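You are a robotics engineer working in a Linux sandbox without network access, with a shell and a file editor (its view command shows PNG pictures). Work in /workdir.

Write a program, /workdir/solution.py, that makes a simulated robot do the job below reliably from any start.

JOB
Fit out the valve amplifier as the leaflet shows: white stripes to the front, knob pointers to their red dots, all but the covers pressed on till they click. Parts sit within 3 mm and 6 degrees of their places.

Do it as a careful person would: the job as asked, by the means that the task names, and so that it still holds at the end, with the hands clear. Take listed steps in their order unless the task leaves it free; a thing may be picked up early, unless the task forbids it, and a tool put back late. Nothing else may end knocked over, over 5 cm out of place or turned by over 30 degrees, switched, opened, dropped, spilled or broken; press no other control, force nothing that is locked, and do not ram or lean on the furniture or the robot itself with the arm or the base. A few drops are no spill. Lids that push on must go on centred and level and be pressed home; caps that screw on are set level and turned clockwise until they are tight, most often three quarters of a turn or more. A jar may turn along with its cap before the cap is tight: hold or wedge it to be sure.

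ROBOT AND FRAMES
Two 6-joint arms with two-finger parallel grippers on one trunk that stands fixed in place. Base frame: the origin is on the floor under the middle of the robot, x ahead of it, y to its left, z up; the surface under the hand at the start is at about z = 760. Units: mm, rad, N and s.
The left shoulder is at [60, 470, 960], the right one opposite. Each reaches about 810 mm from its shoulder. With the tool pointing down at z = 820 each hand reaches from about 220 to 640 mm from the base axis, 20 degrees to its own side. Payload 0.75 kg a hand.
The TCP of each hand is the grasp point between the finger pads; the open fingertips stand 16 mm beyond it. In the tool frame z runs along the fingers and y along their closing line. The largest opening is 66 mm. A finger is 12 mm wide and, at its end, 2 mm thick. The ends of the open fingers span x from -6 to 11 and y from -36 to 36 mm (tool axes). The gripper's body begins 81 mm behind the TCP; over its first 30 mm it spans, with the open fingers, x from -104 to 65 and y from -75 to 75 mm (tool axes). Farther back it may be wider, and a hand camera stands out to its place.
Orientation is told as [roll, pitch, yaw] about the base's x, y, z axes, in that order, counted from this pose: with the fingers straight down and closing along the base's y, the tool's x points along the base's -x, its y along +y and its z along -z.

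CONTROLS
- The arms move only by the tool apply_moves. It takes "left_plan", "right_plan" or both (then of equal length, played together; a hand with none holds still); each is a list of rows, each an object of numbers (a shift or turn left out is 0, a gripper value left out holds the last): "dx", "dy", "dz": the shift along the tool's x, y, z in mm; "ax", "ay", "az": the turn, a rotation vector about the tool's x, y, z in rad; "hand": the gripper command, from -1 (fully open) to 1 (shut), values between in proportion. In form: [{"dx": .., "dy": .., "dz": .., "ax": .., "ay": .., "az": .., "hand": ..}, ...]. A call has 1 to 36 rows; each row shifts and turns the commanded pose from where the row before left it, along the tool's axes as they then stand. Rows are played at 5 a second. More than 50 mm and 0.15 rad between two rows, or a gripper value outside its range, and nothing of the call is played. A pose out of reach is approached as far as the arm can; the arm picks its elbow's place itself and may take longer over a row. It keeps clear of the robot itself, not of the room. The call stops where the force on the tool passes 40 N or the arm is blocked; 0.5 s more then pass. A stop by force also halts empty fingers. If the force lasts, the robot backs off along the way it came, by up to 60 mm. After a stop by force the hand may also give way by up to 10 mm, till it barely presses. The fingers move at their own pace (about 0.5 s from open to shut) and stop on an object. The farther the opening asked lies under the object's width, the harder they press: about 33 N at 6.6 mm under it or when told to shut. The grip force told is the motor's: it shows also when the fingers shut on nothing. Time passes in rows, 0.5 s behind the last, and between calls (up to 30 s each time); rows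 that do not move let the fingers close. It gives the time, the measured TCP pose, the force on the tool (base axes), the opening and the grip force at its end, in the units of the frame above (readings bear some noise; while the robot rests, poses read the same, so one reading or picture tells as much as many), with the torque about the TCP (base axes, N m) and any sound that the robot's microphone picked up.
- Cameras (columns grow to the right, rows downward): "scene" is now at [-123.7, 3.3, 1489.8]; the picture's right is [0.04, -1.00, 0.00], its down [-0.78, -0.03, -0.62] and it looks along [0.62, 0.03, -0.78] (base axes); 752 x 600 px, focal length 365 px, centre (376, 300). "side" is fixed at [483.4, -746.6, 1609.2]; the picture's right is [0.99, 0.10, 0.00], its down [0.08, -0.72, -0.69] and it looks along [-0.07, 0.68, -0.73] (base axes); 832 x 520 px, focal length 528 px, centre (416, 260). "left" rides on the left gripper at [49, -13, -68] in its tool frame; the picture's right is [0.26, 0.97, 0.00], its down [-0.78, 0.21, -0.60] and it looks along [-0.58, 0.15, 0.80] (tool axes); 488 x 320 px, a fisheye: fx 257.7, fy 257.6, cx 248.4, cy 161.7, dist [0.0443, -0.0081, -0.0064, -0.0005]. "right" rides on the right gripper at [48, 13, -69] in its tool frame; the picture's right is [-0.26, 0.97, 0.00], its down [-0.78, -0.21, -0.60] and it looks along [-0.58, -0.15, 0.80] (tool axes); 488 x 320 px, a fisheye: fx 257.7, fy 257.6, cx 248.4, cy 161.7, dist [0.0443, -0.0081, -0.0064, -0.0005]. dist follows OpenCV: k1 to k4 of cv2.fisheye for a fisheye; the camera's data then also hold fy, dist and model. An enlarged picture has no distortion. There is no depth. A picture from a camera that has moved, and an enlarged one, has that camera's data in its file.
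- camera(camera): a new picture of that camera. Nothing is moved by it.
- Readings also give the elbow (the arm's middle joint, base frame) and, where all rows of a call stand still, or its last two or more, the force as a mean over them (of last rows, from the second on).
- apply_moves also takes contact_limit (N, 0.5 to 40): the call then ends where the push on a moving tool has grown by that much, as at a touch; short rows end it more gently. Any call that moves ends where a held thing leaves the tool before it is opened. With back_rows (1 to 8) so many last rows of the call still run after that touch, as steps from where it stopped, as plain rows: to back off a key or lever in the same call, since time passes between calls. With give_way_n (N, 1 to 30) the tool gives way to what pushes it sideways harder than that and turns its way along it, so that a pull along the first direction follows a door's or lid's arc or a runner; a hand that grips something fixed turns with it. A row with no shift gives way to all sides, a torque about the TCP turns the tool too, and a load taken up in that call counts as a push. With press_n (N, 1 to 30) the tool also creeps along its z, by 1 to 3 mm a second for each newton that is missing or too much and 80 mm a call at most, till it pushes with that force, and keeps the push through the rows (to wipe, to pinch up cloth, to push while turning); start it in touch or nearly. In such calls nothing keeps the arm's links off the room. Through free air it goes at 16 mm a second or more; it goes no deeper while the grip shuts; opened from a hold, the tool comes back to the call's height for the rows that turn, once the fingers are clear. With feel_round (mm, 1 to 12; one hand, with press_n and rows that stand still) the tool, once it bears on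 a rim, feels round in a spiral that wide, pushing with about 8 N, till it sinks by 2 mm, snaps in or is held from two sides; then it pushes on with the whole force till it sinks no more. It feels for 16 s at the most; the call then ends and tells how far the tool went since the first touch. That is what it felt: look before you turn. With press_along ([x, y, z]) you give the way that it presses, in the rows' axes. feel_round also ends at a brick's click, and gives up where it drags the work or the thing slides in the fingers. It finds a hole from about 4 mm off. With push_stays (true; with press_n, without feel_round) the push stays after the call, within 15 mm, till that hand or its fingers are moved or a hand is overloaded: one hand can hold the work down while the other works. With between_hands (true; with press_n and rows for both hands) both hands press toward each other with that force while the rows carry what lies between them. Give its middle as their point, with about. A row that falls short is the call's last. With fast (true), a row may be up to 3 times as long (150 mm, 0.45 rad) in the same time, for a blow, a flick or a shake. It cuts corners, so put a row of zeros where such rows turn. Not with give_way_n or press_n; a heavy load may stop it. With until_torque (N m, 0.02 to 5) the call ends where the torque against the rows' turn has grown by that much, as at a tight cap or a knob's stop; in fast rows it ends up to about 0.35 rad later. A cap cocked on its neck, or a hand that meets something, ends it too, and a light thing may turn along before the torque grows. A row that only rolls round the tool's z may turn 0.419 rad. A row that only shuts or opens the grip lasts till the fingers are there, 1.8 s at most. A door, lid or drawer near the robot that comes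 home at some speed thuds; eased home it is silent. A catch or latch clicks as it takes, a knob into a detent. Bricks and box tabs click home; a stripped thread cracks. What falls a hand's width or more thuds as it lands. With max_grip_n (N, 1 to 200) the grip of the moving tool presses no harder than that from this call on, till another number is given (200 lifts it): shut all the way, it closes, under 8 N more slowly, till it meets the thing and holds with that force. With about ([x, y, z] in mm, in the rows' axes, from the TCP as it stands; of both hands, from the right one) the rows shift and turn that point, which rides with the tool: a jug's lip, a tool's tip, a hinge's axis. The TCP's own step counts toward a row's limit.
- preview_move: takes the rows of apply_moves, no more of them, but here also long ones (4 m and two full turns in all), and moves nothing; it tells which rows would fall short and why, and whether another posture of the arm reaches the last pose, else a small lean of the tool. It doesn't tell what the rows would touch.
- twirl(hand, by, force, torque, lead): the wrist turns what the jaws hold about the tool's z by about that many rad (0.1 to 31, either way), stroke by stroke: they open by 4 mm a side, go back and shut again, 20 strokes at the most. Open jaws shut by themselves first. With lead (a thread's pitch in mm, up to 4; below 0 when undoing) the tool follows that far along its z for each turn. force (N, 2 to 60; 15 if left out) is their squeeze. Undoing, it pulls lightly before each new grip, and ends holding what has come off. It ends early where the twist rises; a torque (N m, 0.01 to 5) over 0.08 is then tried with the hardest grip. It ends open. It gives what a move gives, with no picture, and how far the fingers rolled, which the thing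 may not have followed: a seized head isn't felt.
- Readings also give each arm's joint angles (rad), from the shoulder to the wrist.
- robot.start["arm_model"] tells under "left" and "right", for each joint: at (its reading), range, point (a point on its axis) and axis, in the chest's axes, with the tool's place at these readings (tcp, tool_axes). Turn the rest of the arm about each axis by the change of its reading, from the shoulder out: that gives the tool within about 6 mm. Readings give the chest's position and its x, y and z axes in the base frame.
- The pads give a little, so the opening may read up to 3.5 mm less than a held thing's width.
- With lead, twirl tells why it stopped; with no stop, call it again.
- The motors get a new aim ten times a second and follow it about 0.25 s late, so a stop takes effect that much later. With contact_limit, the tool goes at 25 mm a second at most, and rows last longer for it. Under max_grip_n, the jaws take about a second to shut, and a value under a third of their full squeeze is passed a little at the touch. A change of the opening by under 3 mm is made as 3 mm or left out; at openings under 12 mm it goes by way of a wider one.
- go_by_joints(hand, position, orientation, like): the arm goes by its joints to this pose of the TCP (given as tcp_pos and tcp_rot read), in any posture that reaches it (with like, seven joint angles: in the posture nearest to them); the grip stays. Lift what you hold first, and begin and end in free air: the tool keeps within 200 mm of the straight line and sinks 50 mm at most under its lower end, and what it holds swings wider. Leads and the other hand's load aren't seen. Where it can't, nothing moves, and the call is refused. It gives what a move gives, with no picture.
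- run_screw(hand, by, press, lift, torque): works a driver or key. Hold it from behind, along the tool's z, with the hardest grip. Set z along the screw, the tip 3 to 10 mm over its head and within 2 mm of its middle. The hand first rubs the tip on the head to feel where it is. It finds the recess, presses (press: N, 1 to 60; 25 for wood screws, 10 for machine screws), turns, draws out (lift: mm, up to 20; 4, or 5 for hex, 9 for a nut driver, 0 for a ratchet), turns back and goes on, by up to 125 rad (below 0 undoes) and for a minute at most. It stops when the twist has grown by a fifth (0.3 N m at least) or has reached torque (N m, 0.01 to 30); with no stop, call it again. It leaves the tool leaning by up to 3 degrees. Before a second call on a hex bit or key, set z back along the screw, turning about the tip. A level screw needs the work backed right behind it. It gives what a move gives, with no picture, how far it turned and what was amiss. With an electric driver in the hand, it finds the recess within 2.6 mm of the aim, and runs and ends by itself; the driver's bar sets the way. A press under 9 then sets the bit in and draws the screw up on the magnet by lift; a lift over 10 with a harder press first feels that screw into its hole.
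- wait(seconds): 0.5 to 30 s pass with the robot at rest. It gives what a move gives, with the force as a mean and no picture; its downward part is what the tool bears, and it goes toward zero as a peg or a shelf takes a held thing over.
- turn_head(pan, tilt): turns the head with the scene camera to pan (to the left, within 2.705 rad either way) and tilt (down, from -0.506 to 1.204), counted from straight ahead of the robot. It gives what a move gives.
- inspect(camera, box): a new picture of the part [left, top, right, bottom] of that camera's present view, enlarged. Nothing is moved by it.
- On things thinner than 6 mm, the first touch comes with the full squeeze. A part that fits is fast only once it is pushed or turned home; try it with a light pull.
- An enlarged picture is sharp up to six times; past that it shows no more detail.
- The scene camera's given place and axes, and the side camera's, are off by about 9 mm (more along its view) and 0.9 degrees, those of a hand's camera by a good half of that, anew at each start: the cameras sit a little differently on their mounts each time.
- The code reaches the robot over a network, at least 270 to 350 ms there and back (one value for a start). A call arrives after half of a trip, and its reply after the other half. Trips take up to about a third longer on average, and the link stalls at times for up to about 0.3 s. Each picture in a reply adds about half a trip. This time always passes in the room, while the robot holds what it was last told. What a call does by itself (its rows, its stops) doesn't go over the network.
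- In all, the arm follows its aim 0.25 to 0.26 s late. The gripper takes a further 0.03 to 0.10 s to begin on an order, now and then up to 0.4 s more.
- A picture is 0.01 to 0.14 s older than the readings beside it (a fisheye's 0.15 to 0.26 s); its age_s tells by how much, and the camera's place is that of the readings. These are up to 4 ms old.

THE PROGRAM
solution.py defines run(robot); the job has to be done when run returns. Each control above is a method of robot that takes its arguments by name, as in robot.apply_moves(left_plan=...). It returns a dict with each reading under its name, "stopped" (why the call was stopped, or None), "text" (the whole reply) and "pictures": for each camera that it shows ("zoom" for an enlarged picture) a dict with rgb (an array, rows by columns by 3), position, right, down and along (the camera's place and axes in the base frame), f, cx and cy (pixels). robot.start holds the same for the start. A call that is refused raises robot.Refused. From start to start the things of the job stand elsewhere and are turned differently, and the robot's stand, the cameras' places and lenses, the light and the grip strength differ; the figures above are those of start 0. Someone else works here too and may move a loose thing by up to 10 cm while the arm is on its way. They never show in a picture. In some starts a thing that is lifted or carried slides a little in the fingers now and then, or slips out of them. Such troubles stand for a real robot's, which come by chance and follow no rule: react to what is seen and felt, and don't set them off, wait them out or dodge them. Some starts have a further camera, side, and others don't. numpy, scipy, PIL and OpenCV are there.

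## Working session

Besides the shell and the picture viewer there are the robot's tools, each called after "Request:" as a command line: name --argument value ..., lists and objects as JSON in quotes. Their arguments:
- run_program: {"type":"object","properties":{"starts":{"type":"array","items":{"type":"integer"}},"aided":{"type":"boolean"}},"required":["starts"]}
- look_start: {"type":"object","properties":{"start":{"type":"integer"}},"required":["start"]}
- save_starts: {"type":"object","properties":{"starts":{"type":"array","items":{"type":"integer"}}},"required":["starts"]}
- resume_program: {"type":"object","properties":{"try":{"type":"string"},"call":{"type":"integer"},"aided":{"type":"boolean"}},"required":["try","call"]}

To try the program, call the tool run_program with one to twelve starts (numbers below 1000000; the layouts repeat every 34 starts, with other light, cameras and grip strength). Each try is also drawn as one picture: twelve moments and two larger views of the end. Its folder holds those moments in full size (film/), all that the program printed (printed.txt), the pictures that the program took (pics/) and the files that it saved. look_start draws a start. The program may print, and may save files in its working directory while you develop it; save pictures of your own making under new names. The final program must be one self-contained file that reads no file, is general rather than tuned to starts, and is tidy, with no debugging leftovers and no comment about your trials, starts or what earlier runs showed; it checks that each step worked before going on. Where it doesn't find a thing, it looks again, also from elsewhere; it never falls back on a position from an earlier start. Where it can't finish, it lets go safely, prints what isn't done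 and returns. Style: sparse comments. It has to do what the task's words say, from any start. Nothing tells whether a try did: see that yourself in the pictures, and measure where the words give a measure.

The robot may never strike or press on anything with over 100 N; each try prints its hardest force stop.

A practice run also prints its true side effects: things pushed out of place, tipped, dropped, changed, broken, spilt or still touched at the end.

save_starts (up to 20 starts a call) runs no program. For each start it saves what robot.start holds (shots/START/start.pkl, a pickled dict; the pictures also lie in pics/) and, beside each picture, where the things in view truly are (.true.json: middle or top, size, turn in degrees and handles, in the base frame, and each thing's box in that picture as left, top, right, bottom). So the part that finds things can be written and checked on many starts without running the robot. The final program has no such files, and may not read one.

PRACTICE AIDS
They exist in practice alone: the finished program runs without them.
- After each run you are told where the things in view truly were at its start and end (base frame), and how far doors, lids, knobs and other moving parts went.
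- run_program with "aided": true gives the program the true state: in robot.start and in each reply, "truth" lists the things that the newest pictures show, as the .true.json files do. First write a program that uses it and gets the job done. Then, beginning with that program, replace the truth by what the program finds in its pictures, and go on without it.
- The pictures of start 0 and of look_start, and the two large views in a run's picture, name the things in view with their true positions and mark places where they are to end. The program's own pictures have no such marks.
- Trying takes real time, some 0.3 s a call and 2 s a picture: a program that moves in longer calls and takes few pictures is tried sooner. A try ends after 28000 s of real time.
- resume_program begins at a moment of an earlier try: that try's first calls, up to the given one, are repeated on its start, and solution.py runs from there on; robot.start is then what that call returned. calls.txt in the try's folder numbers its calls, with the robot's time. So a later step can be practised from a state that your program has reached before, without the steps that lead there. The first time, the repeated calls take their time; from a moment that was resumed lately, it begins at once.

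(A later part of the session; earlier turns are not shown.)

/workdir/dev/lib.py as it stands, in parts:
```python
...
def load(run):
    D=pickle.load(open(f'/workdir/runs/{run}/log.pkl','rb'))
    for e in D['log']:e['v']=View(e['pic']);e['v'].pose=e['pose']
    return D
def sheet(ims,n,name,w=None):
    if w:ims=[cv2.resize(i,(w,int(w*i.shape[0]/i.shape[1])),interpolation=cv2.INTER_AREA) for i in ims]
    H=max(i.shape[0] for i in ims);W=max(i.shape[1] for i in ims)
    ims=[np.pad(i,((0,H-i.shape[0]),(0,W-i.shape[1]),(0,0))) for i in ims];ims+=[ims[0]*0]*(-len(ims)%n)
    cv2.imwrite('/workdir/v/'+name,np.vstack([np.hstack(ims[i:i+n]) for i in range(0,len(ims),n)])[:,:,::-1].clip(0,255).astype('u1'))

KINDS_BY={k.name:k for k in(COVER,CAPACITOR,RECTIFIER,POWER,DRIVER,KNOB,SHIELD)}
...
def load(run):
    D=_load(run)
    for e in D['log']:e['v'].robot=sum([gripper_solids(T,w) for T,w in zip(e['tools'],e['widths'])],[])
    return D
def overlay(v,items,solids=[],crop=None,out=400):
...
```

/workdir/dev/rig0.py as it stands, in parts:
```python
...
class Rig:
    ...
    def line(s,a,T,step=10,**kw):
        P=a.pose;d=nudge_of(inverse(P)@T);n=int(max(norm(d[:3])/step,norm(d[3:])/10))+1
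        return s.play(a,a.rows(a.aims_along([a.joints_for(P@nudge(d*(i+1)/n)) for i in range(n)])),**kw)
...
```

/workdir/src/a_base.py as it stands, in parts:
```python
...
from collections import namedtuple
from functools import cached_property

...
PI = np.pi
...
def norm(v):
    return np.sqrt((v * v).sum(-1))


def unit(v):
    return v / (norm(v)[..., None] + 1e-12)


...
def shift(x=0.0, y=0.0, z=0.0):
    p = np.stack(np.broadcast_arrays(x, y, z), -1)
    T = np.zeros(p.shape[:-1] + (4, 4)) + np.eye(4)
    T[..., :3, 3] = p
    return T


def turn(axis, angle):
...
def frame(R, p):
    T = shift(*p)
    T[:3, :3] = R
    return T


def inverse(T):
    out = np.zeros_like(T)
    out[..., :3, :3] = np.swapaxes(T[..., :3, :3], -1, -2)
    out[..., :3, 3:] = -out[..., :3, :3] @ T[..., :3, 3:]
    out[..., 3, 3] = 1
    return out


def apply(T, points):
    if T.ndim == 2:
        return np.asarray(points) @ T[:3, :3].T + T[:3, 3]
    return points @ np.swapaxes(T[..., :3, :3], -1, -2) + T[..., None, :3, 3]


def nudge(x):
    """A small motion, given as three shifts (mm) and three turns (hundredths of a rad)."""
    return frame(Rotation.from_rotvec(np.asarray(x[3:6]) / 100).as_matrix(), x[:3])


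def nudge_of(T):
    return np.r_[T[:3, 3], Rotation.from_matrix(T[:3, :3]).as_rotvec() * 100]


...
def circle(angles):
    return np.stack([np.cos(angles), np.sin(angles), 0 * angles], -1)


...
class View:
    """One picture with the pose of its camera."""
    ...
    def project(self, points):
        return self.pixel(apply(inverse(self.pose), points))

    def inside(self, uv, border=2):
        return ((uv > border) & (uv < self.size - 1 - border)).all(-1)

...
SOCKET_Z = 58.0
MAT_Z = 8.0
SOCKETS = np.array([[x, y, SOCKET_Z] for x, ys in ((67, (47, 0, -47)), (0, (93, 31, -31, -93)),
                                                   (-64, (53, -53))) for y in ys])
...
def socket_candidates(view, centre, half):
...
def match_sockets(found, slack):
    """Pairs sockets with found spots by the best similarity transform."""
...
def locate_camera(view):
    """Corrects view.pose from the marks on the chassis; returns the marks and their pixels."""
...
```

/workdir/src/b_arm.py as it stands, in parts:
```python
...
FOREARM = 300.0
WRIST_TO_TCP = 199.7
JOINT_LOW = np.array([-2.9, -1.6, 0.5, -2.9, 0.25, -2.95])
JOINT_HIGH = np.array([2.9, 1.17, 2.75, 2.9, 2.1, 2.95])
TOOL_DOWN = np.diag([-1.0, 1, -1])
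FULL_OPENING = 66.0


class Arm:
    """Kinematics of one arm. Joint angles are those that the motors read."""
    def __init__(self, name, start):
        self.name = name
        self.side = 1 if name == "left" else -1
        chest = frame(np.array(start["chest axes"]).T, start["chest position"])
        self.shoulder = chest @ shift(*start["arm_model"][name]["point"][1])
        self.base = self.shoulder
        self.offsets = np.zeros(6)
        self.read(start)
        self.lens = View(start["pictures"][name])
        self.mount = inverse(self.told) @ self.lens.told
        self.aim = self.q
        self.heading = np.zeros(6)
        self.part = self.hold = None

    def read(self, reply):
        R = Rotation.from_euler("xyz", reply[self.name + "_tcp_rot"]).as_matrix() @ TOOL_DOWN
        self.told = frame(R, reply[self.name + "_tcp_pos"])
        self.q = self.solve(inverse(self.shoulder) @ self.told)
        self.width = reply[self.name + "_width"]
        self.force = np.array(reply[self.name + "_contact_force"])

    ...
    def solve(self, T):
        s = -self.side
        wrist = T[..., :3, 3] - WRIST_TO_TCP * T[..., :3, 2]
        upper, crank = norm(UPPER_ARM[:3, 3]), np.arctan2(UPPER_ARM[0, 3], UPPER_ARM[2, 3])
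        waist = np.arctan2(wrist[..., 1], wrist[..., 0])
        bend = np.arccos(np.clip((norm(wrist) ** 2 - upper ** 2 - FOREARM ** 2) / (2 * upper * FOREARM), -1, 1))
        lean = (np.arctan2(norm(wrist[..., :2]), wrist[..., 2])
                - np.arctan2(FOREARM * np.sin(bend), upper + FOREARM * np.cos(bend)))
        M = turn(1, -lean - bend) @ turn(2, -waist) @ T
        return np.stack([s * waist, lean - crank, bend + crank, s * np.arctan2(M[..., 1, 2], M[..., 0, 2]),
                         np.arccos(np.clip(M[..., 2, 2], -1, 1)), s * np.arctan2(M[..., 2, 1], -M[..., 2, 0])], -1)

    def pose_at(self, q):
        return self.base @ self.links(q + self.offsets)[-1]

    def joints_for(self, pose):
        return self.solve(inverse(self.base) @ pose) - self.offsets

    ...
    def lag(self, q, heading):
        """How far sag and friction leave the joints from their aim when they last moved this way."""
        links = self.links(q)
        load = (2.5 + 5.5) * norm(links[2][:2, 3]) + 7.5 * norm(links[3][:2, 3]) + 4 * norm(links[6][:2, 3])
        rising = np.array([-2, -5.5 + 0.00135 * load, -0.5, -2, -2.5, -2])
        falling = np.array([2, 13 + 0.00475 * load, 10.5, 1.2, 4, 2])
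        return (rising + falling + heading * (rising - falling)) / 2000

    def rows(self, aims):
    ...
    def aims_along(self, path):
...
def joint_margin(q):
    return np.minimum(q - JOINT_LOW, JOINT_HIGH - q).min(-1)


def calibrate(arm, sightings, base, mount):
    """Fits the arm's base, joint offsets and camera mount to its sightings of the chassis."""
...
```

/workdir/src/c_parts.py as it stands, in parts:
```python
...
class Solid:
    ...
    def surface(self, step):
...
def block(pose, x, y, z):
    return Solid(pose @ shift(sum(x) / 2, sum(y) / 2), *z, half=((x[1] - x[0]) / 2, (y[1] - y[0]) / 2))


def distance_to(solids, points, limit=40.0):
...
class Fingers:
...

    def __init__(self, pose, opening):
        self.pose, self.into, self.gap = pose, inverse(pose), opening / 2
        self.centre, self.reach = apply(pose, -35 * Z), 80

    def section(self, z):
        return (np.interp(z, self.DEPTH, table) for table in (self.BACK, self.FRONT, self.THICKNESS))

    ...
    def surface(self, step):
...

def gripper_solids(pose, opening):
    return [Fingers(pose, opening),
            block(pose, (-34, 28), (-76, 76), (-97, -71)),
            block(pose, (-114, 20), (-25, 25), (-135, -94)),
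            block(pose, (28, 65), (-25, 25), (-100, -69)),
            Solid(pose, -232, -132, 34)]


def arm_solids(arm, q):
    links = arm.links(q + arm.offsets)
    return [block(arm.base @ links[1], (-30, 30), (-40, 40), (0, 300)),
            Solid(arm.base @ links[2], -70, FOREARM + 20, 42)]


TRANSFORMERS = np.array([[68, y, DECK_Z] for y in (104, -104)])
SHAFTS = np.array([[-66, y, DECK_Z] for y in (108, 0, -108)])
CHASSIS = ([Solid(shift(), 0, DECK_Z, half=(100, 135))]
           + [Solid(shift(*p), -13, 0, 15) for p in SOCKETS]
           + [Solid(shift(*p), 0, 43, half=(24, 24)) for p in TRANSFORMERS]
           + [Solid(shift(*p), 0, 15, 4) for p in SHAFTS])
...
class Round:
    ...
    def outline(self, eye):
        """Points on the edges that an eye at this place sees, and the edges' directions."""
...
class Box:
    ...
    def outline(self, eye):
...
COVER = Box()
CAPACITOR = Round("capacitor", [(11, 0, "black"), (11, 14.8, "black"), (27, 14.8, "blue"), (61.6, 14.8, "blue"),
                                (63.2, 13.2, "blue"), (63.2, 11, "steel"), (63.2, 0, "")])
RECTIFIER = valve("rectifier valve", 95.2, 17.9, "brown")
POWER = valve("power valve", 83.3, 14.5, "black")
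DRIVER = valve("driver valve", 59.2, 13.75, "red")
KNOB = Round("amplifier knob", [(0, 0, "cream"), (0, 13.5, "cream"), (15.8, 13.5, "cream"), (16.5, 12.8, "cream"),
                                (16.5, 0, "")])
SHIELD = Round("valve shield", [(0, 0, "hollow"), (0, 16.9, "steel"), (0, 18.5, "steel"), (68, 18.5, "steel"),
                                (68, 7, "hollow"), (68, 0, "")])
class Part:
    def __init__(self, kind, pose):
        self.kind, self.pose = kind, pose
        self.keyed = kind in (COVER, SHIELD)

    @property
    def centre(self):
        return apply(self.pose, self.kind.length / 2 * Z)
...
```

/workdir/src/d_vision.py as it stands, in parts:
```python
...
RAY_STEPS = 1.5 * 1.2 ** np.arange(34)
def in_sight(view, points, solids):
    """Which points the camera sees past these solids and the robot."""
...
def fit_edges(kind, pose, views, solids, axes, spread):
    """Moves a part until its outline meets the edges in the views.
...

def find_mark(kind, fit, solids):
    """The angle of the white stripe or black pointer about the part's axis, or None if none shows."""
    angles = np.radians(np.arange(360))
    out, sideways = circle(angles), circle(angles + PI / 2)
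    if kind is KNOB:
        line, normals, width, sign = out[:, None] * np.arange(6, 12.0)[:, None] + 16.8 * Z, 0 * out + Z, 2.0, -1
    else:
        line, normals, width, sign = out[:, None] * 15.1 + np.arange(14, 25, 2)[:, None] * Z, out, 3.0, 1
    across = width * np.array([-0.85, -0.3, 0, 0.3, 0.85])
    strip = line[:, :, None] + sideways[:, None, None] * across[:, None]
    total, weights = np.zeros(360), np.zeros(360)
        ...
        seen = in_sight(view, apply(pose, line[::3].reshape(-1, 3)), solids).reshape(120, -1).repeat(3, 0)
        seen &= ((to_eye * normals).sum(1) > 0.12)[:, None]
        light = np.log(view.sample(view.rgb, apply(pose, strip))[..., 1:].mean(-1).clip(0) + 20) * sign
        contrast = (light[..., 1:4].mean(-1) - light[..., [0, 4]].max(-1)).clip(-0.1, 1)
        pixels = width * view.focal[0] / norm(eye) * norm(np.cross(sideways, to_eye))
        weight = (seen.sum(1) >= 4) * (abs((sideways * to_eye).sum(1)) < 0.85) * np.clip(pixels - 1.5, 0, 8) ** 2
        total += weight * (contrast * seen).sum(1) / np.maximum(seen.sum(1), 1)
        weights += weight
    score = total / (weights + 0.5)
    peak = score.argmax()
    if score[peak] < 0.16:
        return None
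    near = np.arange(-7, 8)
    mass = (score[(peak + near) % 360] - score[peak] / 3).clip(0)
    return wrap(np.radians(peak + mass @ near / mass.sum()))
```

```bash
cd /workdir && grep -A100 TRY runs/010_start31/notes.txt | grep -v "still\|every\|sync\|width\| at \|pre \|TEXT \['stop" | sed 's/  */ /g' | cut -c1-230; cat > /tmp/a.py <<'E'
exec(open('/workdir/dev/lib.py').read())
ims=[]
for r in('010_start28','010_start31'):
    D=load(r)
    for e in D['log']:
        if e['tag']=='after':
            v=e['v'];P=v.pose;m=locate_camera(v);print(m and nudge_of(P@inverse(v.pose)));ims.append(v.rgb[60:420,196:556])
sheet(ims,5,'s.png')
E
python3 /tmp/a.py
```

```text
[126.0] TRY power valve mode 0 [0. 1.5 0. ]
[128.7] above [ 0.38 0.82 1.35 0.14 0.25 -0.35] F [-8.3 7. -1.9] w 26.7 q-aim [ 0.23 1.27 0.27 -0.15 0.7 -0.13]
[130.7] -3 [ 0.13 -0.04 -1.78 -0.28 0.26 0.01] F [ 8.4 -8.3 0.1] w 26.7 q-aim [ 0.21 5.41 -1.08 0.27 1.1 -0.27]
[132.7] -10 [-0.3 0.28 -9.7 -0.41 0.08 0.08] F [ 0.8 -2. 2.3] w 26.7 q-aim [ 0.22 0.48 -0.09 0.49 0.26 -0.18]
[134.7] -20 [ 0.28 -0.2 -11.83 -0.63 -0.21 0.05] F [ 2.5 -2.7 17.1] w 26.7 q-aim [ 0.24 -0.42 -1.17 0.47 1.9 -0.17]
[136.8] -35 [ 3.58 -1.95 -12.39 -1.6 -1.75 -0.24] F [-1.3 1.1 28.5] w 26.9 q-aim [ 0.24 -2.58 -2.3 0.2 3.39 -0.42]
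[138.5] -50 [ 6.67 -2.88 -12.01 -2.37 -3.13 0.08] F [-4.4 4.3 2.6] w 26.9 q-aim [ 0.17 -5.02 -3.25 -0.13 5.23 -0.12]
[142.4] open [ 6.67 -3.46 -12.01 -2.47 -3.13 0.08] F [ 4.6 -4.2 1.2] w 43.9 q-aim [0.04 2.86 0.36 0.04 0.07 0.02]
[144.8] truth [806.0, 889.0] -90.0 0
[164.4] hover power valve [ 2.84 1.25 0.15 2.92 0.67 -0.07] 0.57 191 -0.14 [-0.1 1.42 0.21] [-0.02 -0.04 -0.02]
[164.4] TRY power valve mode 1 [-2.5 0. 0. ]
[167.2] above [-3.17 -1.09 2.42 -0.34 0.29 -0.22] F [-2.9 3.9 0.8] w 26.9 q-aim [-0.19 0.56 1.02 0.57 0.22 -0.54]
[170.0] press [ 6.02 -10.52 -1.26 -4.01 -3.23 -0.46] F [ 2.3 -1.8 28.2] w 26.9 q-aim [-0.21 0.73 1.98 0.35 -5.98 -0.66]
[172.8] press [ 6.37 -10.74 -1.26 -4.02 -3.44 -0.47] F [ 1.6 0.5 25.8] w 26.9 q-aim [-0.15 0.73 1.98 0.19 -6.12 -0.55]
[176.8] open [ 5.6 -11.8 -0.68 -4.51 -3.23 -0.27] F [ 4.4 -4.9 0.6] w 43.9 q-aim [ 0.01 2.4 0.65 0.48 -0.1 0.03]
[198.3] hover power valve [-1.24 0.56 -0.82 1.03 1.92 -0.02] 0.65 185 -1.23 [0.2 1.29 0.46] [-0.02 -0.05 -0.01]
[198.3] TRY power valve mode 2 [0 0 5]
[200.9] above [-1.03 0.66 1.49 0.04 0.56 8.53] F [-1. 1.7 1.2] w 26.7 q-aim [-0.03 0.52 0.2 0.19 0.38 -0.73]
[219.1] press [ 0.44 -0.68 -11.44 -1.54 0.02 10.75] F [-1.2 -2.3 7.1] w 26.7 q-aim [-0.53 1.66 3.08 1.06 -5.16 0.56]
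[236.2] press [ 0.39 -0.27 -11.76 -1.72 -0.22 9.53] F [ 1.8 -6.1 6.7] w 26.7 q-aim [-0.56 1.39 3.63 1. -5.72 -0.67]
[240.1] open [ -0.27 0.02 -11.36 -1.73 -0.14 9.83] F [-2.3 1.7 -1.8] w 43.7 q-aim [-0.02 2.22 0.58 0.04 0.17 0.15]
[242.5] truth [807.0, 890.0] -82.0 0
[261.5] hover power valve [-0.71 0.08 -0.24 1.09 0.68 -0. ] 0.66 162 -1.75 [-0.11 0.59 -0.04] [ 0.01 -0.01 0. ]
[261.5] TRY power valve mode 0 [ 0 0 -9]
[264.3] above [ 0.11 0.09 2.99 0.36 0.03 -16.2 ] F [ 1.4 -1.5 1.9] w 26.7 q-aim [-0.09 0.52 -0.41 -0.12 0.82 -0.48]
[266.3] -3 [ -0.53 -0.78 -3.44 -0.05 0.29 -15.78] F [ 0.2 -1.8 1.8] w 26.7 q-aim [ 0.08 0.56 -0.32 0.08 0.55 -0.35]
[268.3] -10 [ -0.46 -0.58 -10.53 -0.08 0.32 -15.66] F [-0.1 -0.5 3. ] w 26.7 q-aim [ 0.13 0.54 -0.26 0.45 0.5 -0.33]
[270.3] -20 [ 0.16 -1.26 -10.9 -0.82 0.01 -15.69] F [-2.1 4.1 23.1] w 26.7 q-aim [-0.06 -1.29 -0.96 0.76 2.27 -0.7 ]
[272.1] -35 [ 4.86 -3.92 -11.3 -2.25 -2.15 -15.91] F [-0.2 -0.4 5.4] w 26.9 q-aim [-0.45 -4.22 -1.77 0.03 3.54 -0.66]
[276.0] open [ 4.98 -4.61 -11.21 -2.47 -2.34 -15.82] F [ 2.8 -4.9 0.7] w 43.9 q-aim [ 0.05 2.22 0.54 -0.03 -0.21 0.14]
[278.4] truth [806.0, 889.0] -99.0 0
[297.7] hover amplifier knob [ 1.04 -0.64 0.25 -0.14 0.12 -0.04] 0.71 65 0.63 [-0.99 -0.25 -0.63] [ 0.04 -0. 0.04]
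[297.7] TRY amplifier knob mode 1 [0 0 0]
[300.3] above [-1.11 1.02 0.04 0.29 1.24 -0.25] F [1.4 1.2 2.4] w 25.8 q-aim [-0.42 1.31 -0.48 1.43 0.42 -0.69]
[303.1] press [ -0.39 0.57 -12.24 1.01 0.46 -0.24] F [ -3.6 -10. 27.1] w 25.8 q-aim [-0.47 2.42 1.94 1.16 -4.13 -0.74]
[305.9] press [ -0.26 0.56 -12.54 0.91 0.26 -0.23] F [ -3.7 -10.9 26.9] w 25.8 q-aim [-0.4 2.47 1.96 0.92 -4.22 -0.57]
[310.3] open [ -1.02 -0.29 -12.55 0.61 0.56 -0.42] F [-4. -5.2 -1. ] w 40.8 q-aim [-0. 2.65 0.64 0.06 0.41 0.15]
[312.7] truth [807.0, 824.0] -90.0 0
[ 0.01  0.03 -0.03  0.02  0.13  0.01]
[ 0.11  0.03 -0.13  0.02 -0.06 -0.01]
None
[-0.28 -0.27  0.41 -0.05 -0.03 -0.02]
None
[-0.02  0.01  0.05  0.03  0.2   0.01]
[ 0.08  0.01 -0.05  0.04  0.02  0.  ]
[ 0.01 -0.01  0.04  0.04  0.08  0.01]
[ 0.17 -0.03  0.06 -0.05 -0.18 -0.  ]
None
```

View /workdir/v/s.png

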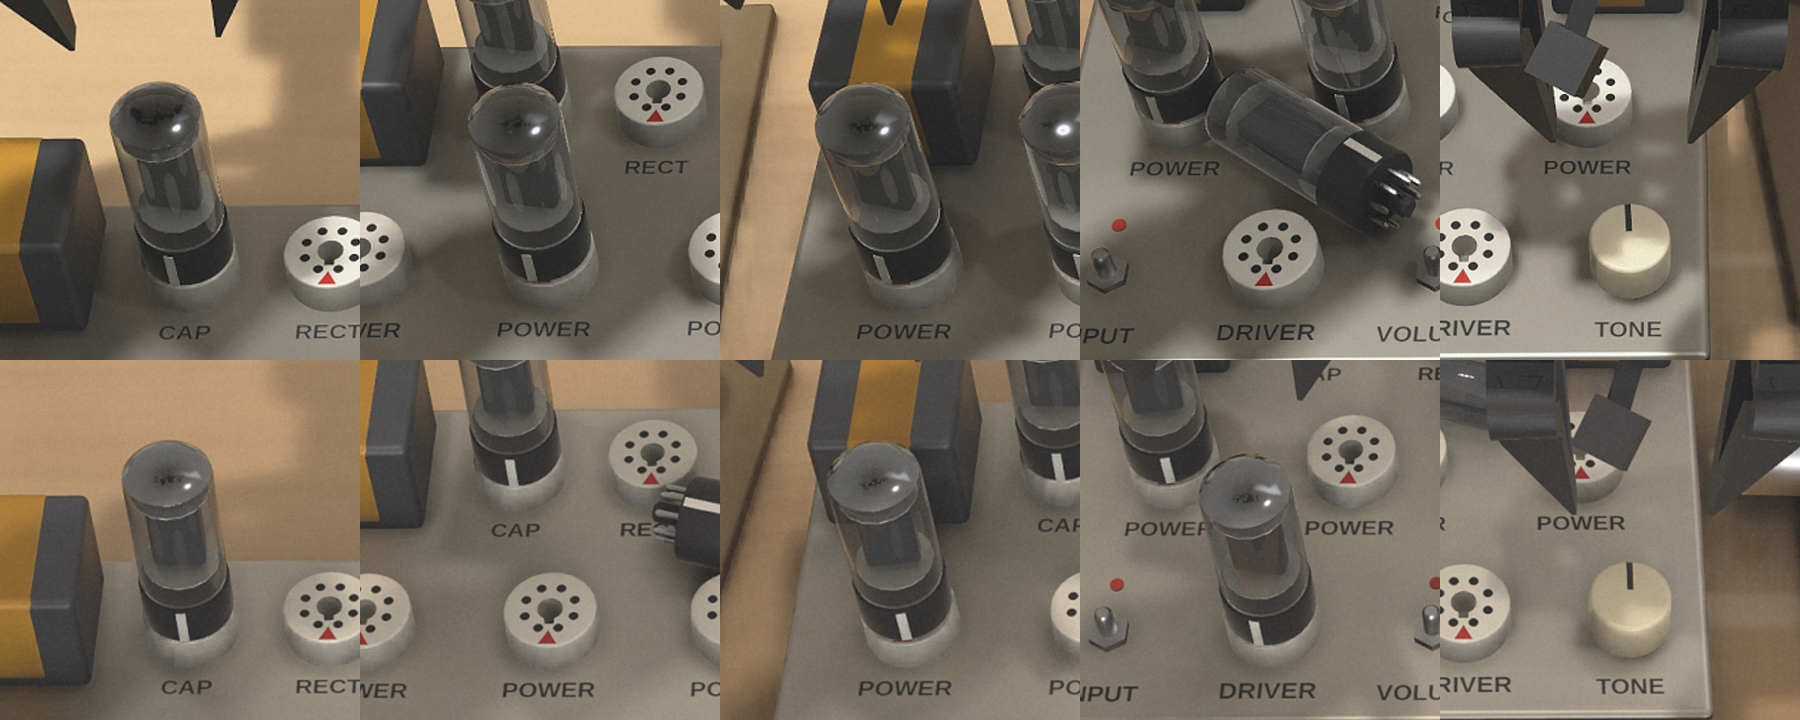

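```bash
cd /workdir && grep -h "TEXT\|STOP" runs/010_start31/notes.txt | cut -c1-500; cat runs/010_start31/printed.txt; grep -v "s [a-z_]*$" runs/010_start31/calls.txt | head; python3 -c "
import pickle;s=pickle.load(open('shots/0/start.pkl','rb'));print(s.keys());print(s['text'][:1500])"
```

```text
[138.5] STOPPED stopped in row 5 (left hand): the force on the tool passed its limit at 46 N (the readings are from after the stop); the commanded pose is now the measured one
[138.5] TEXT ['stops so far: 1, the hardest at 46 N', 'stopped in row 5 (left hand): the force on the tool passed its limit at 46 N (the readings are from after the stop); the commanded pose is now the measured one']
[139.9] TEXT ['stops so far: 1, the hardest at 46 N']
[141.2] TEXT ['stops so far: 1, the hardest at 46 N']
[142.4] TEXT ['stops so far: 1, the hardest at 46 N']
[144.8] TEXT ['stops so far: 1, the hardest at 46 N']
[148.6] TEXT ['stops so far: 1, the hardest at 46 N']
[150.8] TEXT ['stops so far: 1, the hardest at 46 N']
[151.8] TEXT ['stops so far: 1, the hardest at 46 N']
[153.5] TEXT ['stops so far: 1, the hardest at 46 N']
[156.5] TEXT ['stops so far: 1, the hardest at 46 N']
[158.2] TEXT ['stops so far: 1, the hardest at 46 N']
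[160.4] TEXT ['stops so far: 1, the hardest at 46 N']
[162.8] TEXT ['stops so far: 1, the hardest at 46 N']
[164.4] TEXT ['stops so far: 1, the hardest at 46 N']
[167.2] TEXT ['stops so far: 1, the hardest at 46 N']
[170.0] TEXT ['stops so far: 1, the hardest at 46 N']
[172.8] TEXT ['stops so far: 1, the hardest at 46 N']
[174.2] TEXT ['stops so far: 1, the hardest at 46 N']
[175.6] TEXT ['stops so far: 1, the hardest at 46 N']
[176.8] TEXT ['stops so far: 1, the hardest at 46 N']
[179.3] TEXT ['stops so far: 1, the hardest at 46 N']
[183.3] TEXT ['stops so far: 1, the hardest at 46 N']
[185.7] TEXT ['stops so far: 1, the hardest at 46 N']
[186.7] TEXT ['stops so far: 1, the hardest at 46 N']
[188.3] TEXT ['stops so far: 1, the hardest at 46 N']
[191.2] TEXT ['stops so far: 1, the hardest at 46 N']
[192.9] TEXT ['stops so far: 1, the hardest at 46 N']
[195.1] TEXT ['stops so far: 1, the hardest at 46 N']
[196.7] TEXT ['stops so far: 1, the hardest at 46 N']
[198.3] TEXT ['stops so far: 1, the hardest at 46 N']
[200.9] TEXT ['stops so far: 1, the hardest at 46 N']
[219.1] TEXT ['the left tool went since the first touch: [0.0, 0.9, -0.5]', 'stops so far: 1, the hardest at 46 N']
[236.2] TEXT ['the left tool went since the first touch: [-0.2, 0.5, -0.4]', 'stops so far: 1, the hardest at 46 N']
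[237.6] TEXT ['stops so far: 1, the hardest at 46 N']
[238.8] TEXT ['stops so far: 1, the hardest at 46 N']
[240.1] TEXT ['stops so far: 1, the hardest at 46 N']
[242.5] TEXT ['stops so far: 1, the hardest at 46 N']
[245.9] TEXT ['stops so far: 1, the hardest at 46 N']
[248.5] TEXT ['stops so far: 1, the hardest at 46 N']
[249.5] TEXT ['stops so far: 1, the hardest at 46 N']
[251.1] TEXT ['stops so far: 1, the hardest at 46 N']
[253.9] TEXT ['stops so far: 1, the hardest at 46 N']
[255.1] TEXT ['stops so far: 1, the hardest at 46 N']
[257.3] TEXT ['stops so far: 1, the hardest at 46 N']
[259.9] TEXT ['stops so far: 1, the hardest at 46 N']
[261.5] TEXT ['stops so far: 1, the hardest at 46 N']
[264.3] TEXT ['stops so far: 1, the hardest at 46 N']
[266.3] TEXT ['stops so far: 1, the hardest at 46 N']
[268.3] TEXT ['stops so far: 1, the hardest at 46 N']
[270.3] TEXT ['stops so far: 1, the hardest at 46 N']
[272.1] STOPPED stopped in row 6 (left hand): the force on the tool passed its limit at 43 N (the readings are from after the stop); the commanded pose is now the measured one
[272.1] TEXT ['stops so far: 2, the hardest at 46 N', 'stopped in row 6 (left hand): the force on the tool passed its limit at 43 N (the readings are from after the stop); the commanded pose is now the measured one']
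[273.5] TEXT ['stops so far: 2, the hardest at 46 N']
[274.8] TEXT ['stops so far: 2, the hardest at 46 N']
[276.0] TEXT ['stops so far: 2, the hardest at 46 N']
[278.4] TEXT ['stops so far: 2, the hardest at 46 N']
[282.1] TEXT ['stops so far: 2, the hardest at 46 N']
[284.9] TEXT ['stops so far: 2, the hardest at 46 N']
[286.1] TEXT ['stops so far: 2, the hardest at 46 N']
[287.7] TEXT ['stops so far: 2, the hardest at 46 N']
[290.5] TEXT ['stops so far: 2, the hardest at 46 N']
[291.7] TEXT ['stops so far: 2, the hardest at 46 N']
[293.9] TEXT ['stops so far: 2, the hardest at 46 N']
[296.1] TEXT ['stops so far: 2, the hardest at 46 N']
[297.7] TEXT ['stops so far: 2, the hardest at 46 N']
[300.3] TEXT ['stops so far: 2, the hardest at 46 N']
[303.1] TEXT ['heard: snap', 'stops so far: 2, the hardest at 46 N']
[305.9] TEXT ['stops so far: 2, the hardest at 46 N']
[307.3] TEXT ['stops so far: 2, the hardest at 46 N']
[308.6] TEXT ['stops so far: 2, the hardest at 46 N']
[310.3] TEXT ['stops so far: 2, the hardest at 46 N']
[312.7] TEXT ['stops so far: 2, the hardest at 46 N']
[317.0] TEXT ['stops so far: 2, the hardest at 46 N']
dict_keys(['stopped', 'text', 't', 'left_tcp_pos', 'left_tcp_rot', 'left_contact_force', 'left_ft_torque', 'left_width', 'left_finger_force', 'left_joint angles', 'left_elbow', 'right_tcp_pos', 'right_tcp_rot', 'right_contact_force', 'right_ft_torque', 'right_width', 'right_finger_force', 'right_joint angles', 'right_elbow', 'chest position', 'chest axes', 'head pan, tilt', 'pictures', 'arm_model'])
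t: 0.0
left_tcp_pos: [350.1, 228.9, 1074.9]
left_tcp_rot: [0.007, 0.009, -0.001]
left_contact_force: [0.7, 0.0, -0.5]
left_ft_torque: [-0.02, -0.01, -0.01]
left_width: 65.9
left_finger_force: 0.1
left_joint angles: [0.693, 0.07, 0.0, 1.436, 0.002, 1.649, 0.691]
left_elbow: [122.0, 419.0, 1254.8]
right_tcp_pos: [284.9, -54.9, 1054.3]
right_tcp_rot: [-0.012, 0.007, 0.002]
right_contact_force: [0.4, -0.2, -0.2]
right_ft_torque: [0.0, -0.03, 0.0]
right_width: 65.9
right_finger_force: 0.0
right_joint angles: [1.073, 0.426, 0.0, 0.993, 0.002, 1.737, 1.072]
right_elbow: [145.2, -312.9, 1209.0]
chest position: [-0.1, 0.0, 959.9]
chest axes: [[1.0, 0.0, 0.0], [0.0, 1.0, 0.0], [0.0, 0.0, 1.0]]
head pan, tilt: [0.04, 0.902]
```

```bash
cd /workdir && cat > /tmp/a.py <<'E'
exec(open('/workdir/dev/lib.py').read())
ims=[]
for r,o in(('010_start28',(380,125,760)),('010_start31',(380,75,760))):
    D=load(r)
    for e in D['log']:
        if 'part' in e:
            k=KINDS_BY[e['kind']];c=apply(e['part'],Z*k.length/2)
            if e['cam']=='scene':
                t=min(e['truth'],key=lambda t:norm(c+o-t['centre']));P=e['part']
                print(e['tag'],k.name,c+o-t['centre'],'yaw',round(np.degrees(np.arctan2(P[1,0],P[0,0]))%180-90 if 0 else (np.degrees(np.arctan2(P[1,0],P[0,0]))+90)%180-180,1),t['yaw'],'tilt',np.degrees(P[:2,2]),t['tilt'])
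            if e['tag']=='hover' and r=='010_start28':ims.append(overlay(e['v'],[(k,e['part'])],crop=(c,k.length*.7+35),out=380))
sheet(ims[::2]+ims[1::2],5,'s.png')
E
python3 /tmp/a.py
```

```text
pre power valve [-1.53 -0.38  0.31] yaw -86.6 -87.0 tilt [0.12 0.01] 0
hover power valve [-0.02  0.15  1.16] yaw -95.3 -95.0 tilt [-0.96  0.23] 1
pre power valve [ 0.38  1.82 -0.17] yaw -87.0 -87.0 tilt [-0.06 -0.12] 0
hover power valve [0.5  0.04 1.66] yaw -89.9 -91.0 tilt [-1.39  1.35] 2
pre power valve [-2.81  1.    1.09] yaw -84.6 -87.0 tilt [-0.61  0.03] 0
hover power valve [-0.1  -0.2   0.39] yaw -101.7 -102.0 tilt [-0.6   1.12] 1
pre power valve [ 0.73  3.34 -0.33] yaw -85.4 -87.0 tilt [ 0.1  -0.11] 0
hover power valve [0.26 0.5  1.3 ] yaw -91.6 -92.0 tilt [-0.87  0.83] 1
pre amplifier knob [-2.58 -0.03  0.59] yaw -82.5 -82.0 tilt [0.02 0.03] 0
hover amplifier knob [-0.36  0.04  0.92] yaw -90.0 -89.0 tilt [0.69 0.04] 1
pre power valve [-0.67 -0.28  0.52] yaw -95.8 -95.0 tilt [0.2  0.37] 0
hover power valve [ 0.2  -0.31  1.61] yaw -90.2 -90.0 tilt [-1.02  0.38] 1
pre power valve [ 0.26  1.22 -0.2 ] yaw -95.9 -95.0 tilt [-0.08  0.05] 0
hover power valve [ 0.15 -0.45  1.59] yaw -90.1 -89.0 tilt [-0.31  1.52] 1
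pre power valve [-2.45  0.42  0.92] yaw -95.1 -95.0 tilt [0.18 0.24] 0
hover power valve [-0.57 -0.3   2.28] yaw -86.5 -86.0 tilt [-1.23  0.46] 1
pre power valve [-3.37  1.36  0.77] yaw -94.3 -96.0 tilt [0.01 0.36] 0
hover power valve [-0.13  0.14  2.05] yaw -100.9 -101.0 tilt [-0.25  0.61] 1
pre amplifier knob [-3.63  0.78  0.73] yaw -92.8 -92.0 tilt [ 0.03 -0.01] 0
hover amplifier knob [-0.79  0.03  1.4 ] yaw -89.6 -90.0 tilt [0.8  0.09] 1
```

View /workdir/v/s.png

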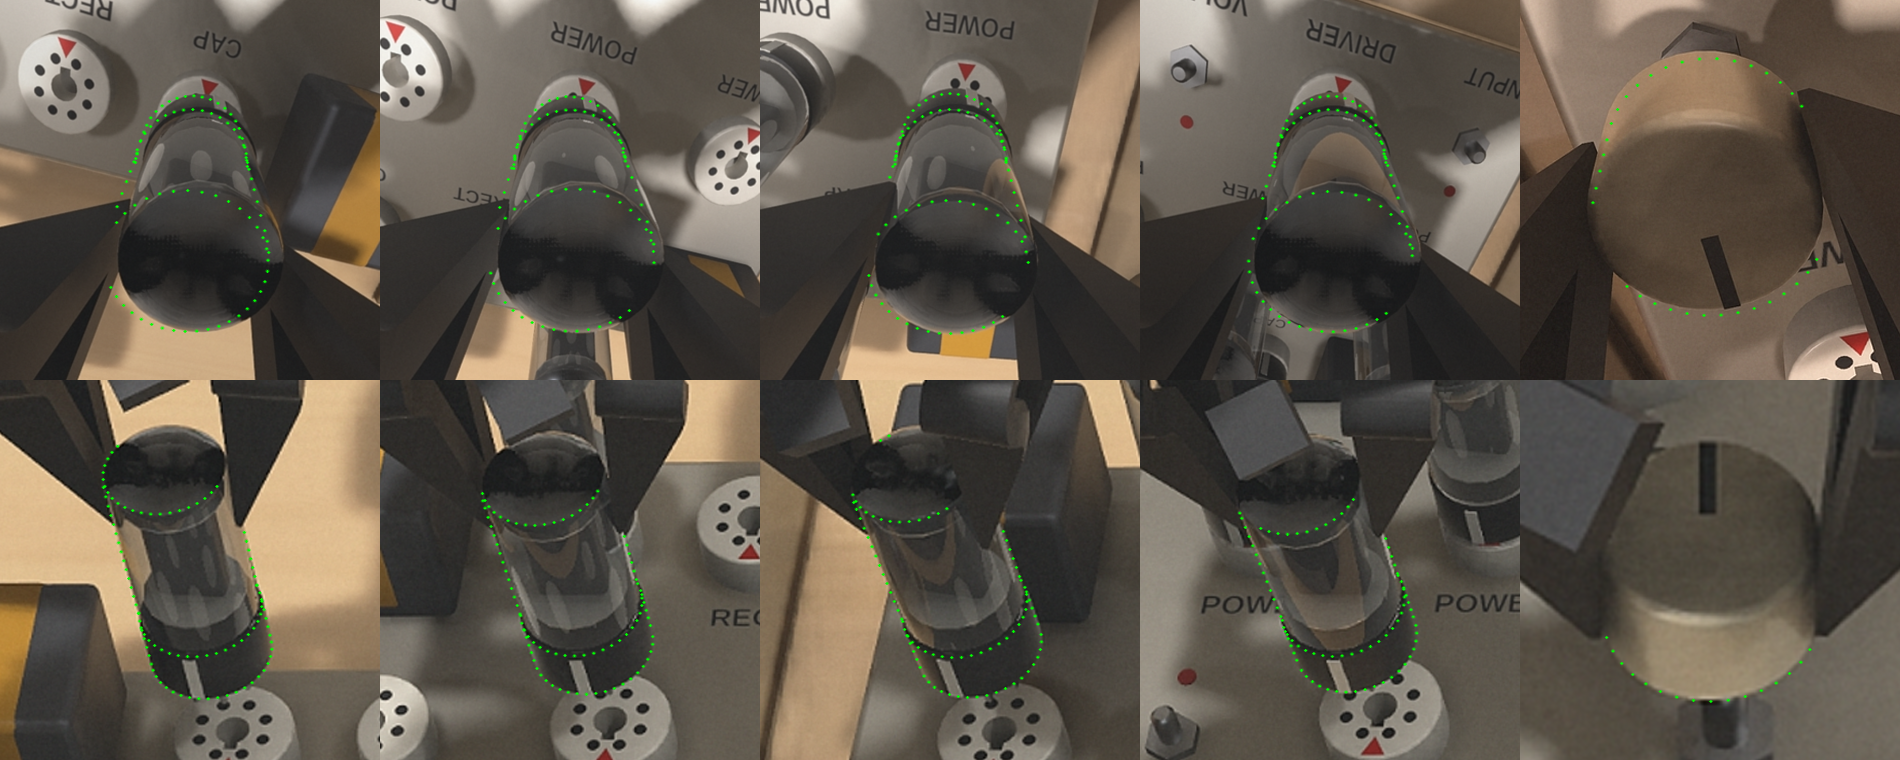

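```bash
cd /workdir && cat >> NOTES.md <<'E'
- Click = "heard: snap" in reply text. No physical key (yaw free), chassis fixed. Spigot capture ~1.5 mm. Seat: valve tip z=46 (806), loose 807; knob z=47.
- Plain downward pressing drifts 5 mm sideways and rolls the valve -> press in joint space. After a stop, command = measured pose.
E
python3 - <<'E'
s=open('src/b_arm.py').read()
s=s.replace('''FULL_OPENING = 66.0
''','''FULL_OPENING = 66.0
STIFFNESS = np.array([43, 380, 300, 78, 37, 10.4])
''')
s=s.replace("(2 * upper * FOREARM), -1, 1))","(2 * upper * FOREARM), -1, 0.975))")
s=s.replace("JOINT_LOW = np.array([-2.9, -1.6, 0.5,","JOINT_LOW = np.array([-2.9, -1.6, 0.48,")
s=s.replace('''        self.heading = np.zeros(6)
''','''        self.heading = np.zeros(6)
        self.bias = np.zeros(6)
''')
s=s.replace('''        return (rising + falling + heading * (rising - falling)) / 2000
''','''        return (rising + falling + heading * (rising - falling)) / 2000 + self.bias

    def learn_lag(self, before):
        moved = (self.q - before) * self.heading > 0.004
        moved[1] &= self.heading[1] > 0
        self.bias += 0.6 * moved * np.clip(self.q - self.aim - self.lag(self.q, self.heading), -0.03, 0.03)

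    def strain(self, q, point, force):
        """How far the aims must lie beyond the joints for this point of the tool to exert a force."""
        places = apply(self.pose_at(q + 0.001 * np.eye(7, 6)), point[None])[:, 0]
        return (places[:6] - places[6]) @ force / STIFFNESS
''')
open('src/b_arm.py','w').write(s)
s=open('src/a_base.py').read()
s=s.replace("import cached_property","import cached_property, lru_cache")
open('src/a_base.py','w').write(s)
s=open('src/c_parts.py').read()
s=s.replace('''    def __init__(self, pose, opening):
        self.pose, self.into, self.gap = pose, inverse(pose), opening / 2
        self.centre, self.reach = apply(pose, -35 * Z), 80
''','''    def __init__(self, pose, opening, sweep):
        self.pose, self.into, self.gap, self.sweep = pose, inverse(pose), opening / 2, sweep / 2
        self.centre, self.reach = apply(pose, -35 * Z), 80
''').replace("(self.BACK, self.FRONT, self.THICKNESS))","(self.BACK, self.FRONT, self.THICKNESS + self.sweep))")
s=s.replace('''def gripper_solids(pose, opening):
    return [Fingers(pose, opening),''','''def gripper_solids(pose, opening, sweep=0):
    return [Fingers(pose, opening, sweep),''')
s=s.replace('''        self.keyed = kind in (COVER, SHIELD)
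''','''        self.keyed = kind in (COVER, SHIELD)
        self.unseen = np.ones(360, bool)
        self.failures = 0
''')
open('src/c_parts.py','w').write(s)
s=open('src/d_vision.py').read()
a=s.index('def find_mark');b=s.index('    angles = np.radians(np.arange(360))')
s=s[:a]+'''def mark_contrast(kind, fit, solids):
    """For each degree about the part's axis: how much it looks like the stripe or pointer, and how well it shows."""
'''+s[b:]
a=s.index('    score = total / (weights + 0.5)')
s=s[:a]+'''    return total / (weights + 0.5), weights


def adopt_fit(part, fit, solids):
    """Gives the part the fitted pose, with x toward its mark. Tells whether the mark was seen."""
    part.pose = fit.pose
    if part.kind in (COVER, SHIELD):
        return True
    score, weights = mark_contrast(part.kind, fit, solids)
    peak = score.argmax()
    if score[peak] > 0.16:
        near = np.arange(-7, 8)
        mass = (score[(peak + near) % 360] - score[peak] / 3).clip(0)
        part.pose = fit.pose @ turn(2, np.radians(peak + mass @ near / mass.sum()))
        part.keyed = True
        return True
    if part.keyed and np.roll(weights, 25)[:51].min() > 8:
        part.keyed, part.unseen = False, np.ones(360, bool)
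    if not part.keyed:
        part.unseen = (part.unseen if (part.unseen & (weights < 4)).any() else True) & (weights < 4)
        hiding = ndimage.gaussian_filter1d(part.unseen * 1.0, 30, mode="wrap").argmax()
        part.pose, part.unseen = fit.pose @ turn(2, np.radians(hiding)), np.roll(part.unseen, -hiding)
    return False


'''
open('src/d_vision.py','w').write(s)
E
cat > src/f_plan.py <<'E'
# ---------------------------------------------------------------- planning

Slot = namedtuple("Slot", "kind pose entry")
Grasps = namedtuple("Grasps", "poses costs")
Plan = namedtuple("Plan", "cost arm grasps meeting")

FACING_FRONT = shift(z=-12) @ turn(2, PI)
STEPS = [[Slot(kind, shift(*p) @ seat, entry) for p in places] for kind, places, seat, entry in (
    (COVER, TRANSFORMERS, shift(), 43),
    (CAPACITOR, SOCKETS[[2, 0]], FACING_FRONT, 12),
    (RECTIFIER, SOCKETS[[1]], FACING_FRONT, 12),
    (POWER, SOCKETS[[6, 5, 4, 3]], FACING_FRONT, 12),
    (DRIVER, SOCKETS[[8, 7]], FACING_FRONT, 12),
    (KNOB, SHAFTS, shift(z=2), 12),
    (SHIELD, SOCKETS[[7, 8]], shift(z=-13), 58))]

BEYOND_WORK_AREA = [block(shift(), (270, 600), (-900, 900), (0, 330)),
                    block(shift(), (60, 300), (430, 800), (0, 200)),
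                    block(shift(), (80, 300), (-800, -480), (0, 90))]
PAD_X = 3.5
PLAY = {"pick": 13, "tight pick": 7, "place": 7, "handover": 13}
STAND_OFF = 55.0
HANDOVER_COST = 5.0

# Where the pads may lie: height on the part, and least and most degrees between the tool and a grasp from the top.
HOLDS = {COVER: ((34, 0, 120), (14, 60, 180)),
         CAPACITOR: ((20, 45, 180), (31, 0, 180), (42, 0, 135), (53, 0, 120)),
         RECTIFIER: ((19, 90, 180), (50, 30, 150), (63, 0, 135), (77, 0, 120)),
         POWER: ((19, 45, 180), (39, 30, 135), (53, 0, 135), (66, 0, 120)),
         DRIVER: ((19, 45, 180), (37, 0, 105), (44, 0, 120)),
         KNOB: ((9, 0, 180),),
         SHIELD: ((13, 60, 180), (28, 30, 180), (42, 0, 150), (56, 0, 120))}


def opening_for(kind, purpose):
    return min(FULL_OPENING, 2 * kind.radius + PLAY[purpose])


@lru_cache
def all_grasps(kind):
    """Tool poses in the part's frame."""
    rows = np.array([(about, side, height, tilt, depth)
                     for about in range(0, 360, 90 if kind is COVER else 15)
                     for side in ((-13, 0, 13) if kind is COVER else (0,))
                     for height, least, most in HOLDS[kind]
                     for tilt in range(-165, 181, 15) if least <= abs(tilt) <= most
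                     for depth in ((6, 11) if 30 < abs(tilt) < 150 or kind is KNOB else (8,))], float)
    about, side, height, tilt, depth = rows.T
    poses = turn(2, np.radians(about)) @ shift(side, 0, height) @ turn(1, PI - np.radians(tilt)) @ shift(-PAD_X, 0, -depth)
    return Grasps(poses, 0.8 * (depth > 10) + abs(side) / 20)


@lru_cache
def gripper_cloud(opening, sweep=0):
    fingers, *body, _ = gripper_solids(shift(), opening, sweep)
    points = np.concatenate([fingers.surface(11)] + [solid.surface(17) for solid in body])
    return points, np.clip(-points[:, 2] / 25, 0, 4)


def clearance(arm, q, opening, solids, floor=MAT_Z, load=np.zeros((0, 3)), limit=12.0):
    """For each posture, how far the hand, its load and the forearm keep from the solids and the table."""
    links = arm.links(q + arm.offsets)
    tool = arm.base @ links[-1]
    points, margins = gripper_cloud(round(opening))
    points = apply(tool, np.r_[points, load])
    gaps = np.minimum(distance_to(solids, points, limit + 4), points[..., 2] - floor) - np.r_[margins, np.zeros(len(load))]
    spine = np.concatenate([apply(tool, np.arange(-200, -140, 25)[:, None] * Z),
                            apply(arm.base @ links[2], np.arange(0, 301, 30)[:, None] * Z)], 1)
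    return np.minimum(gaps.min(1), np.minimum(distance_to(solids, spine, limit + 50), spine[..., 2] - floor).min(1) - 50)


def tightness(gap, least):
    return np.where(gap < least, np.inf, (np.maximum(least + 5 - gap, 0) / 2) ** 2)


def awkwardness(q):
    margin = joint_margin(q)
    return np.where(margin < 0, np.inf, (np.maximum(0.25 - margin, 0) / 0.2) ** 2)


def way_out(tool):
    """The steepest way up that leaves a part between the open fingers untouched."""
    across = tool[..., :3, 1]
    return unit(Z - across[..., 2:] * across)


def moved(pose, offset):
    return shift(*np.moveaxis(offset, -1, 0)) @ pose


def access_costs(arm, tools, lift, opening, solids, floor):
    """What it costs to come down to these tool poses."""
    up = way_out(tools)
    low, high = arm.joints_for(tools), arm.joints_for(moved(tools, lift * up))
    costs = np.maximum(awkwardness(low), awkwardness(high))
    costs[(abs(low - high).max(1) > 0.8) | (tools[:, 2, 2] > 0.05) | (up[:, 2] < 0.8)] = np.inf
    for rise in (0, 12):
        open_ = np.flatnonzero(costs < np.inf)
        if len(open_):
            q = arm.joints_for(moved(tools[open_], rise * up[open_]))
            costs[open_] += tightness(clearance(arm, q, opening, solids, floor, limit=7), 0.7) * (0.3 if rise else 0.7)
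    return costs


def pick_costs(arm, part, grasps, solids, purpose):
    tools = part.pose @ grasps
    lowest = min(solid.surface(6)[:, 2].min() for solid in part.solids())
    costs = access_costs(arm, tools, 40, opening_for(part.kind, purpose), solids, MAT_Z if lowest > 3 else 0)
    return costs + 1.5 * (1 + tools[:, 2, 2]) + 6 * tools[:, 2, 1] ** 2 + 2.5 * (purpose == "tight pick")


def pick_options(arm, part, solids):
    poses, costs = all_grasps(part.kind)
    if part.kind is not COVER and not part.upright:
        poses = turn(2, np.arctan2(part.pose[2, 1], part.pose[2, 0])) @ poses
    costs = costs + np.minimum(*(pick_costs(arm, part, poses, solids, purpose) for purpose in ("pick", "tight pick")))
    return Grasps(poses[costs < np.inf], costs[costs < np.inf])


def seat_poses(slot):
    count = {COVER: 4, SHIELD: 24}.get(slot.kind, 1)
    return slot.pose @ turn(2, np.arange(count) * 2 * PI / count)


def hidden_by_hand(tools, opening, points, eye):
    """For each tool pose, whether the hand hides each of the points from the eye."""
    rays = points[..., None, :] + unit(eye - points)[..., None, :] * RAY_STEPS[2:29, None]
    local = apply(inverse(tools), rays.reshape(*rays.shape[:-3], -1, 3))
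    return (distance_to(gripper_solids(shift(), opening), local, 5.0) < 1).reshape(len(tools), *rays.shape[-3:-1]).any(2)


def hands_cost(kind, first, second):
    """What it costs for the two hands to hold the part at once, for each pair of grasps."""
    relative = inverse(first)[:, None] @ second
    facing = relative[..., 2, 2]
    width = 2 * kind.radius
    sweep = opening_for(kind, "handover") - width
    points, margins = gripper_cloud(width, sweep)
    solids = gripper_solids(shift(), width, sweep)
    gaps = np.where(facing < 0.3, 12.0, 0)
    for chosen in (points[:, 2] > -10, points[:, 2] <= -10):
        for poses in (relative, inverse(relative)):
            open_ = gaps >= 3
            found = distance_to(solids, apply(poses[open_], points[chosen]), 22.0) - 3 * margins[chosen]
            gaps[open_] = np.minimum(gaps[open_], found.min(1))
    return HANDOVER_COST + tightness(gaps, 3) + 0.7 * (1 + facing)


def shortlist(grasps, count, rng):
    best = np.argsort(grasps.costs + 3 * rng.random(len(grasps.costs)))[:count]
    best = best[grasps.costs[best] < np.inf]
    return Grasps(grasps.poses[best], grasps.costs[best])


def cheapest_chain(layers, links):
    totals, choices = layers[0].costs, []
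    for link, layer in zip(links, layers[1:]):
        choices.append((totals[:, None] + link).argmin(0))
        totals = (totals[:, None] + link).min(0) + layer.costs
    chain = [totals.argmin()]
    for choice in choices[::-1]:
        chain.insert(0, choice[chain[0]])
    return totals.min(), chain


class Planner:
    """Finds the grasps, and the handovers between them, that bring a part to one slot."""

    def __init__(self, arms, slot, solids, eye, rng):
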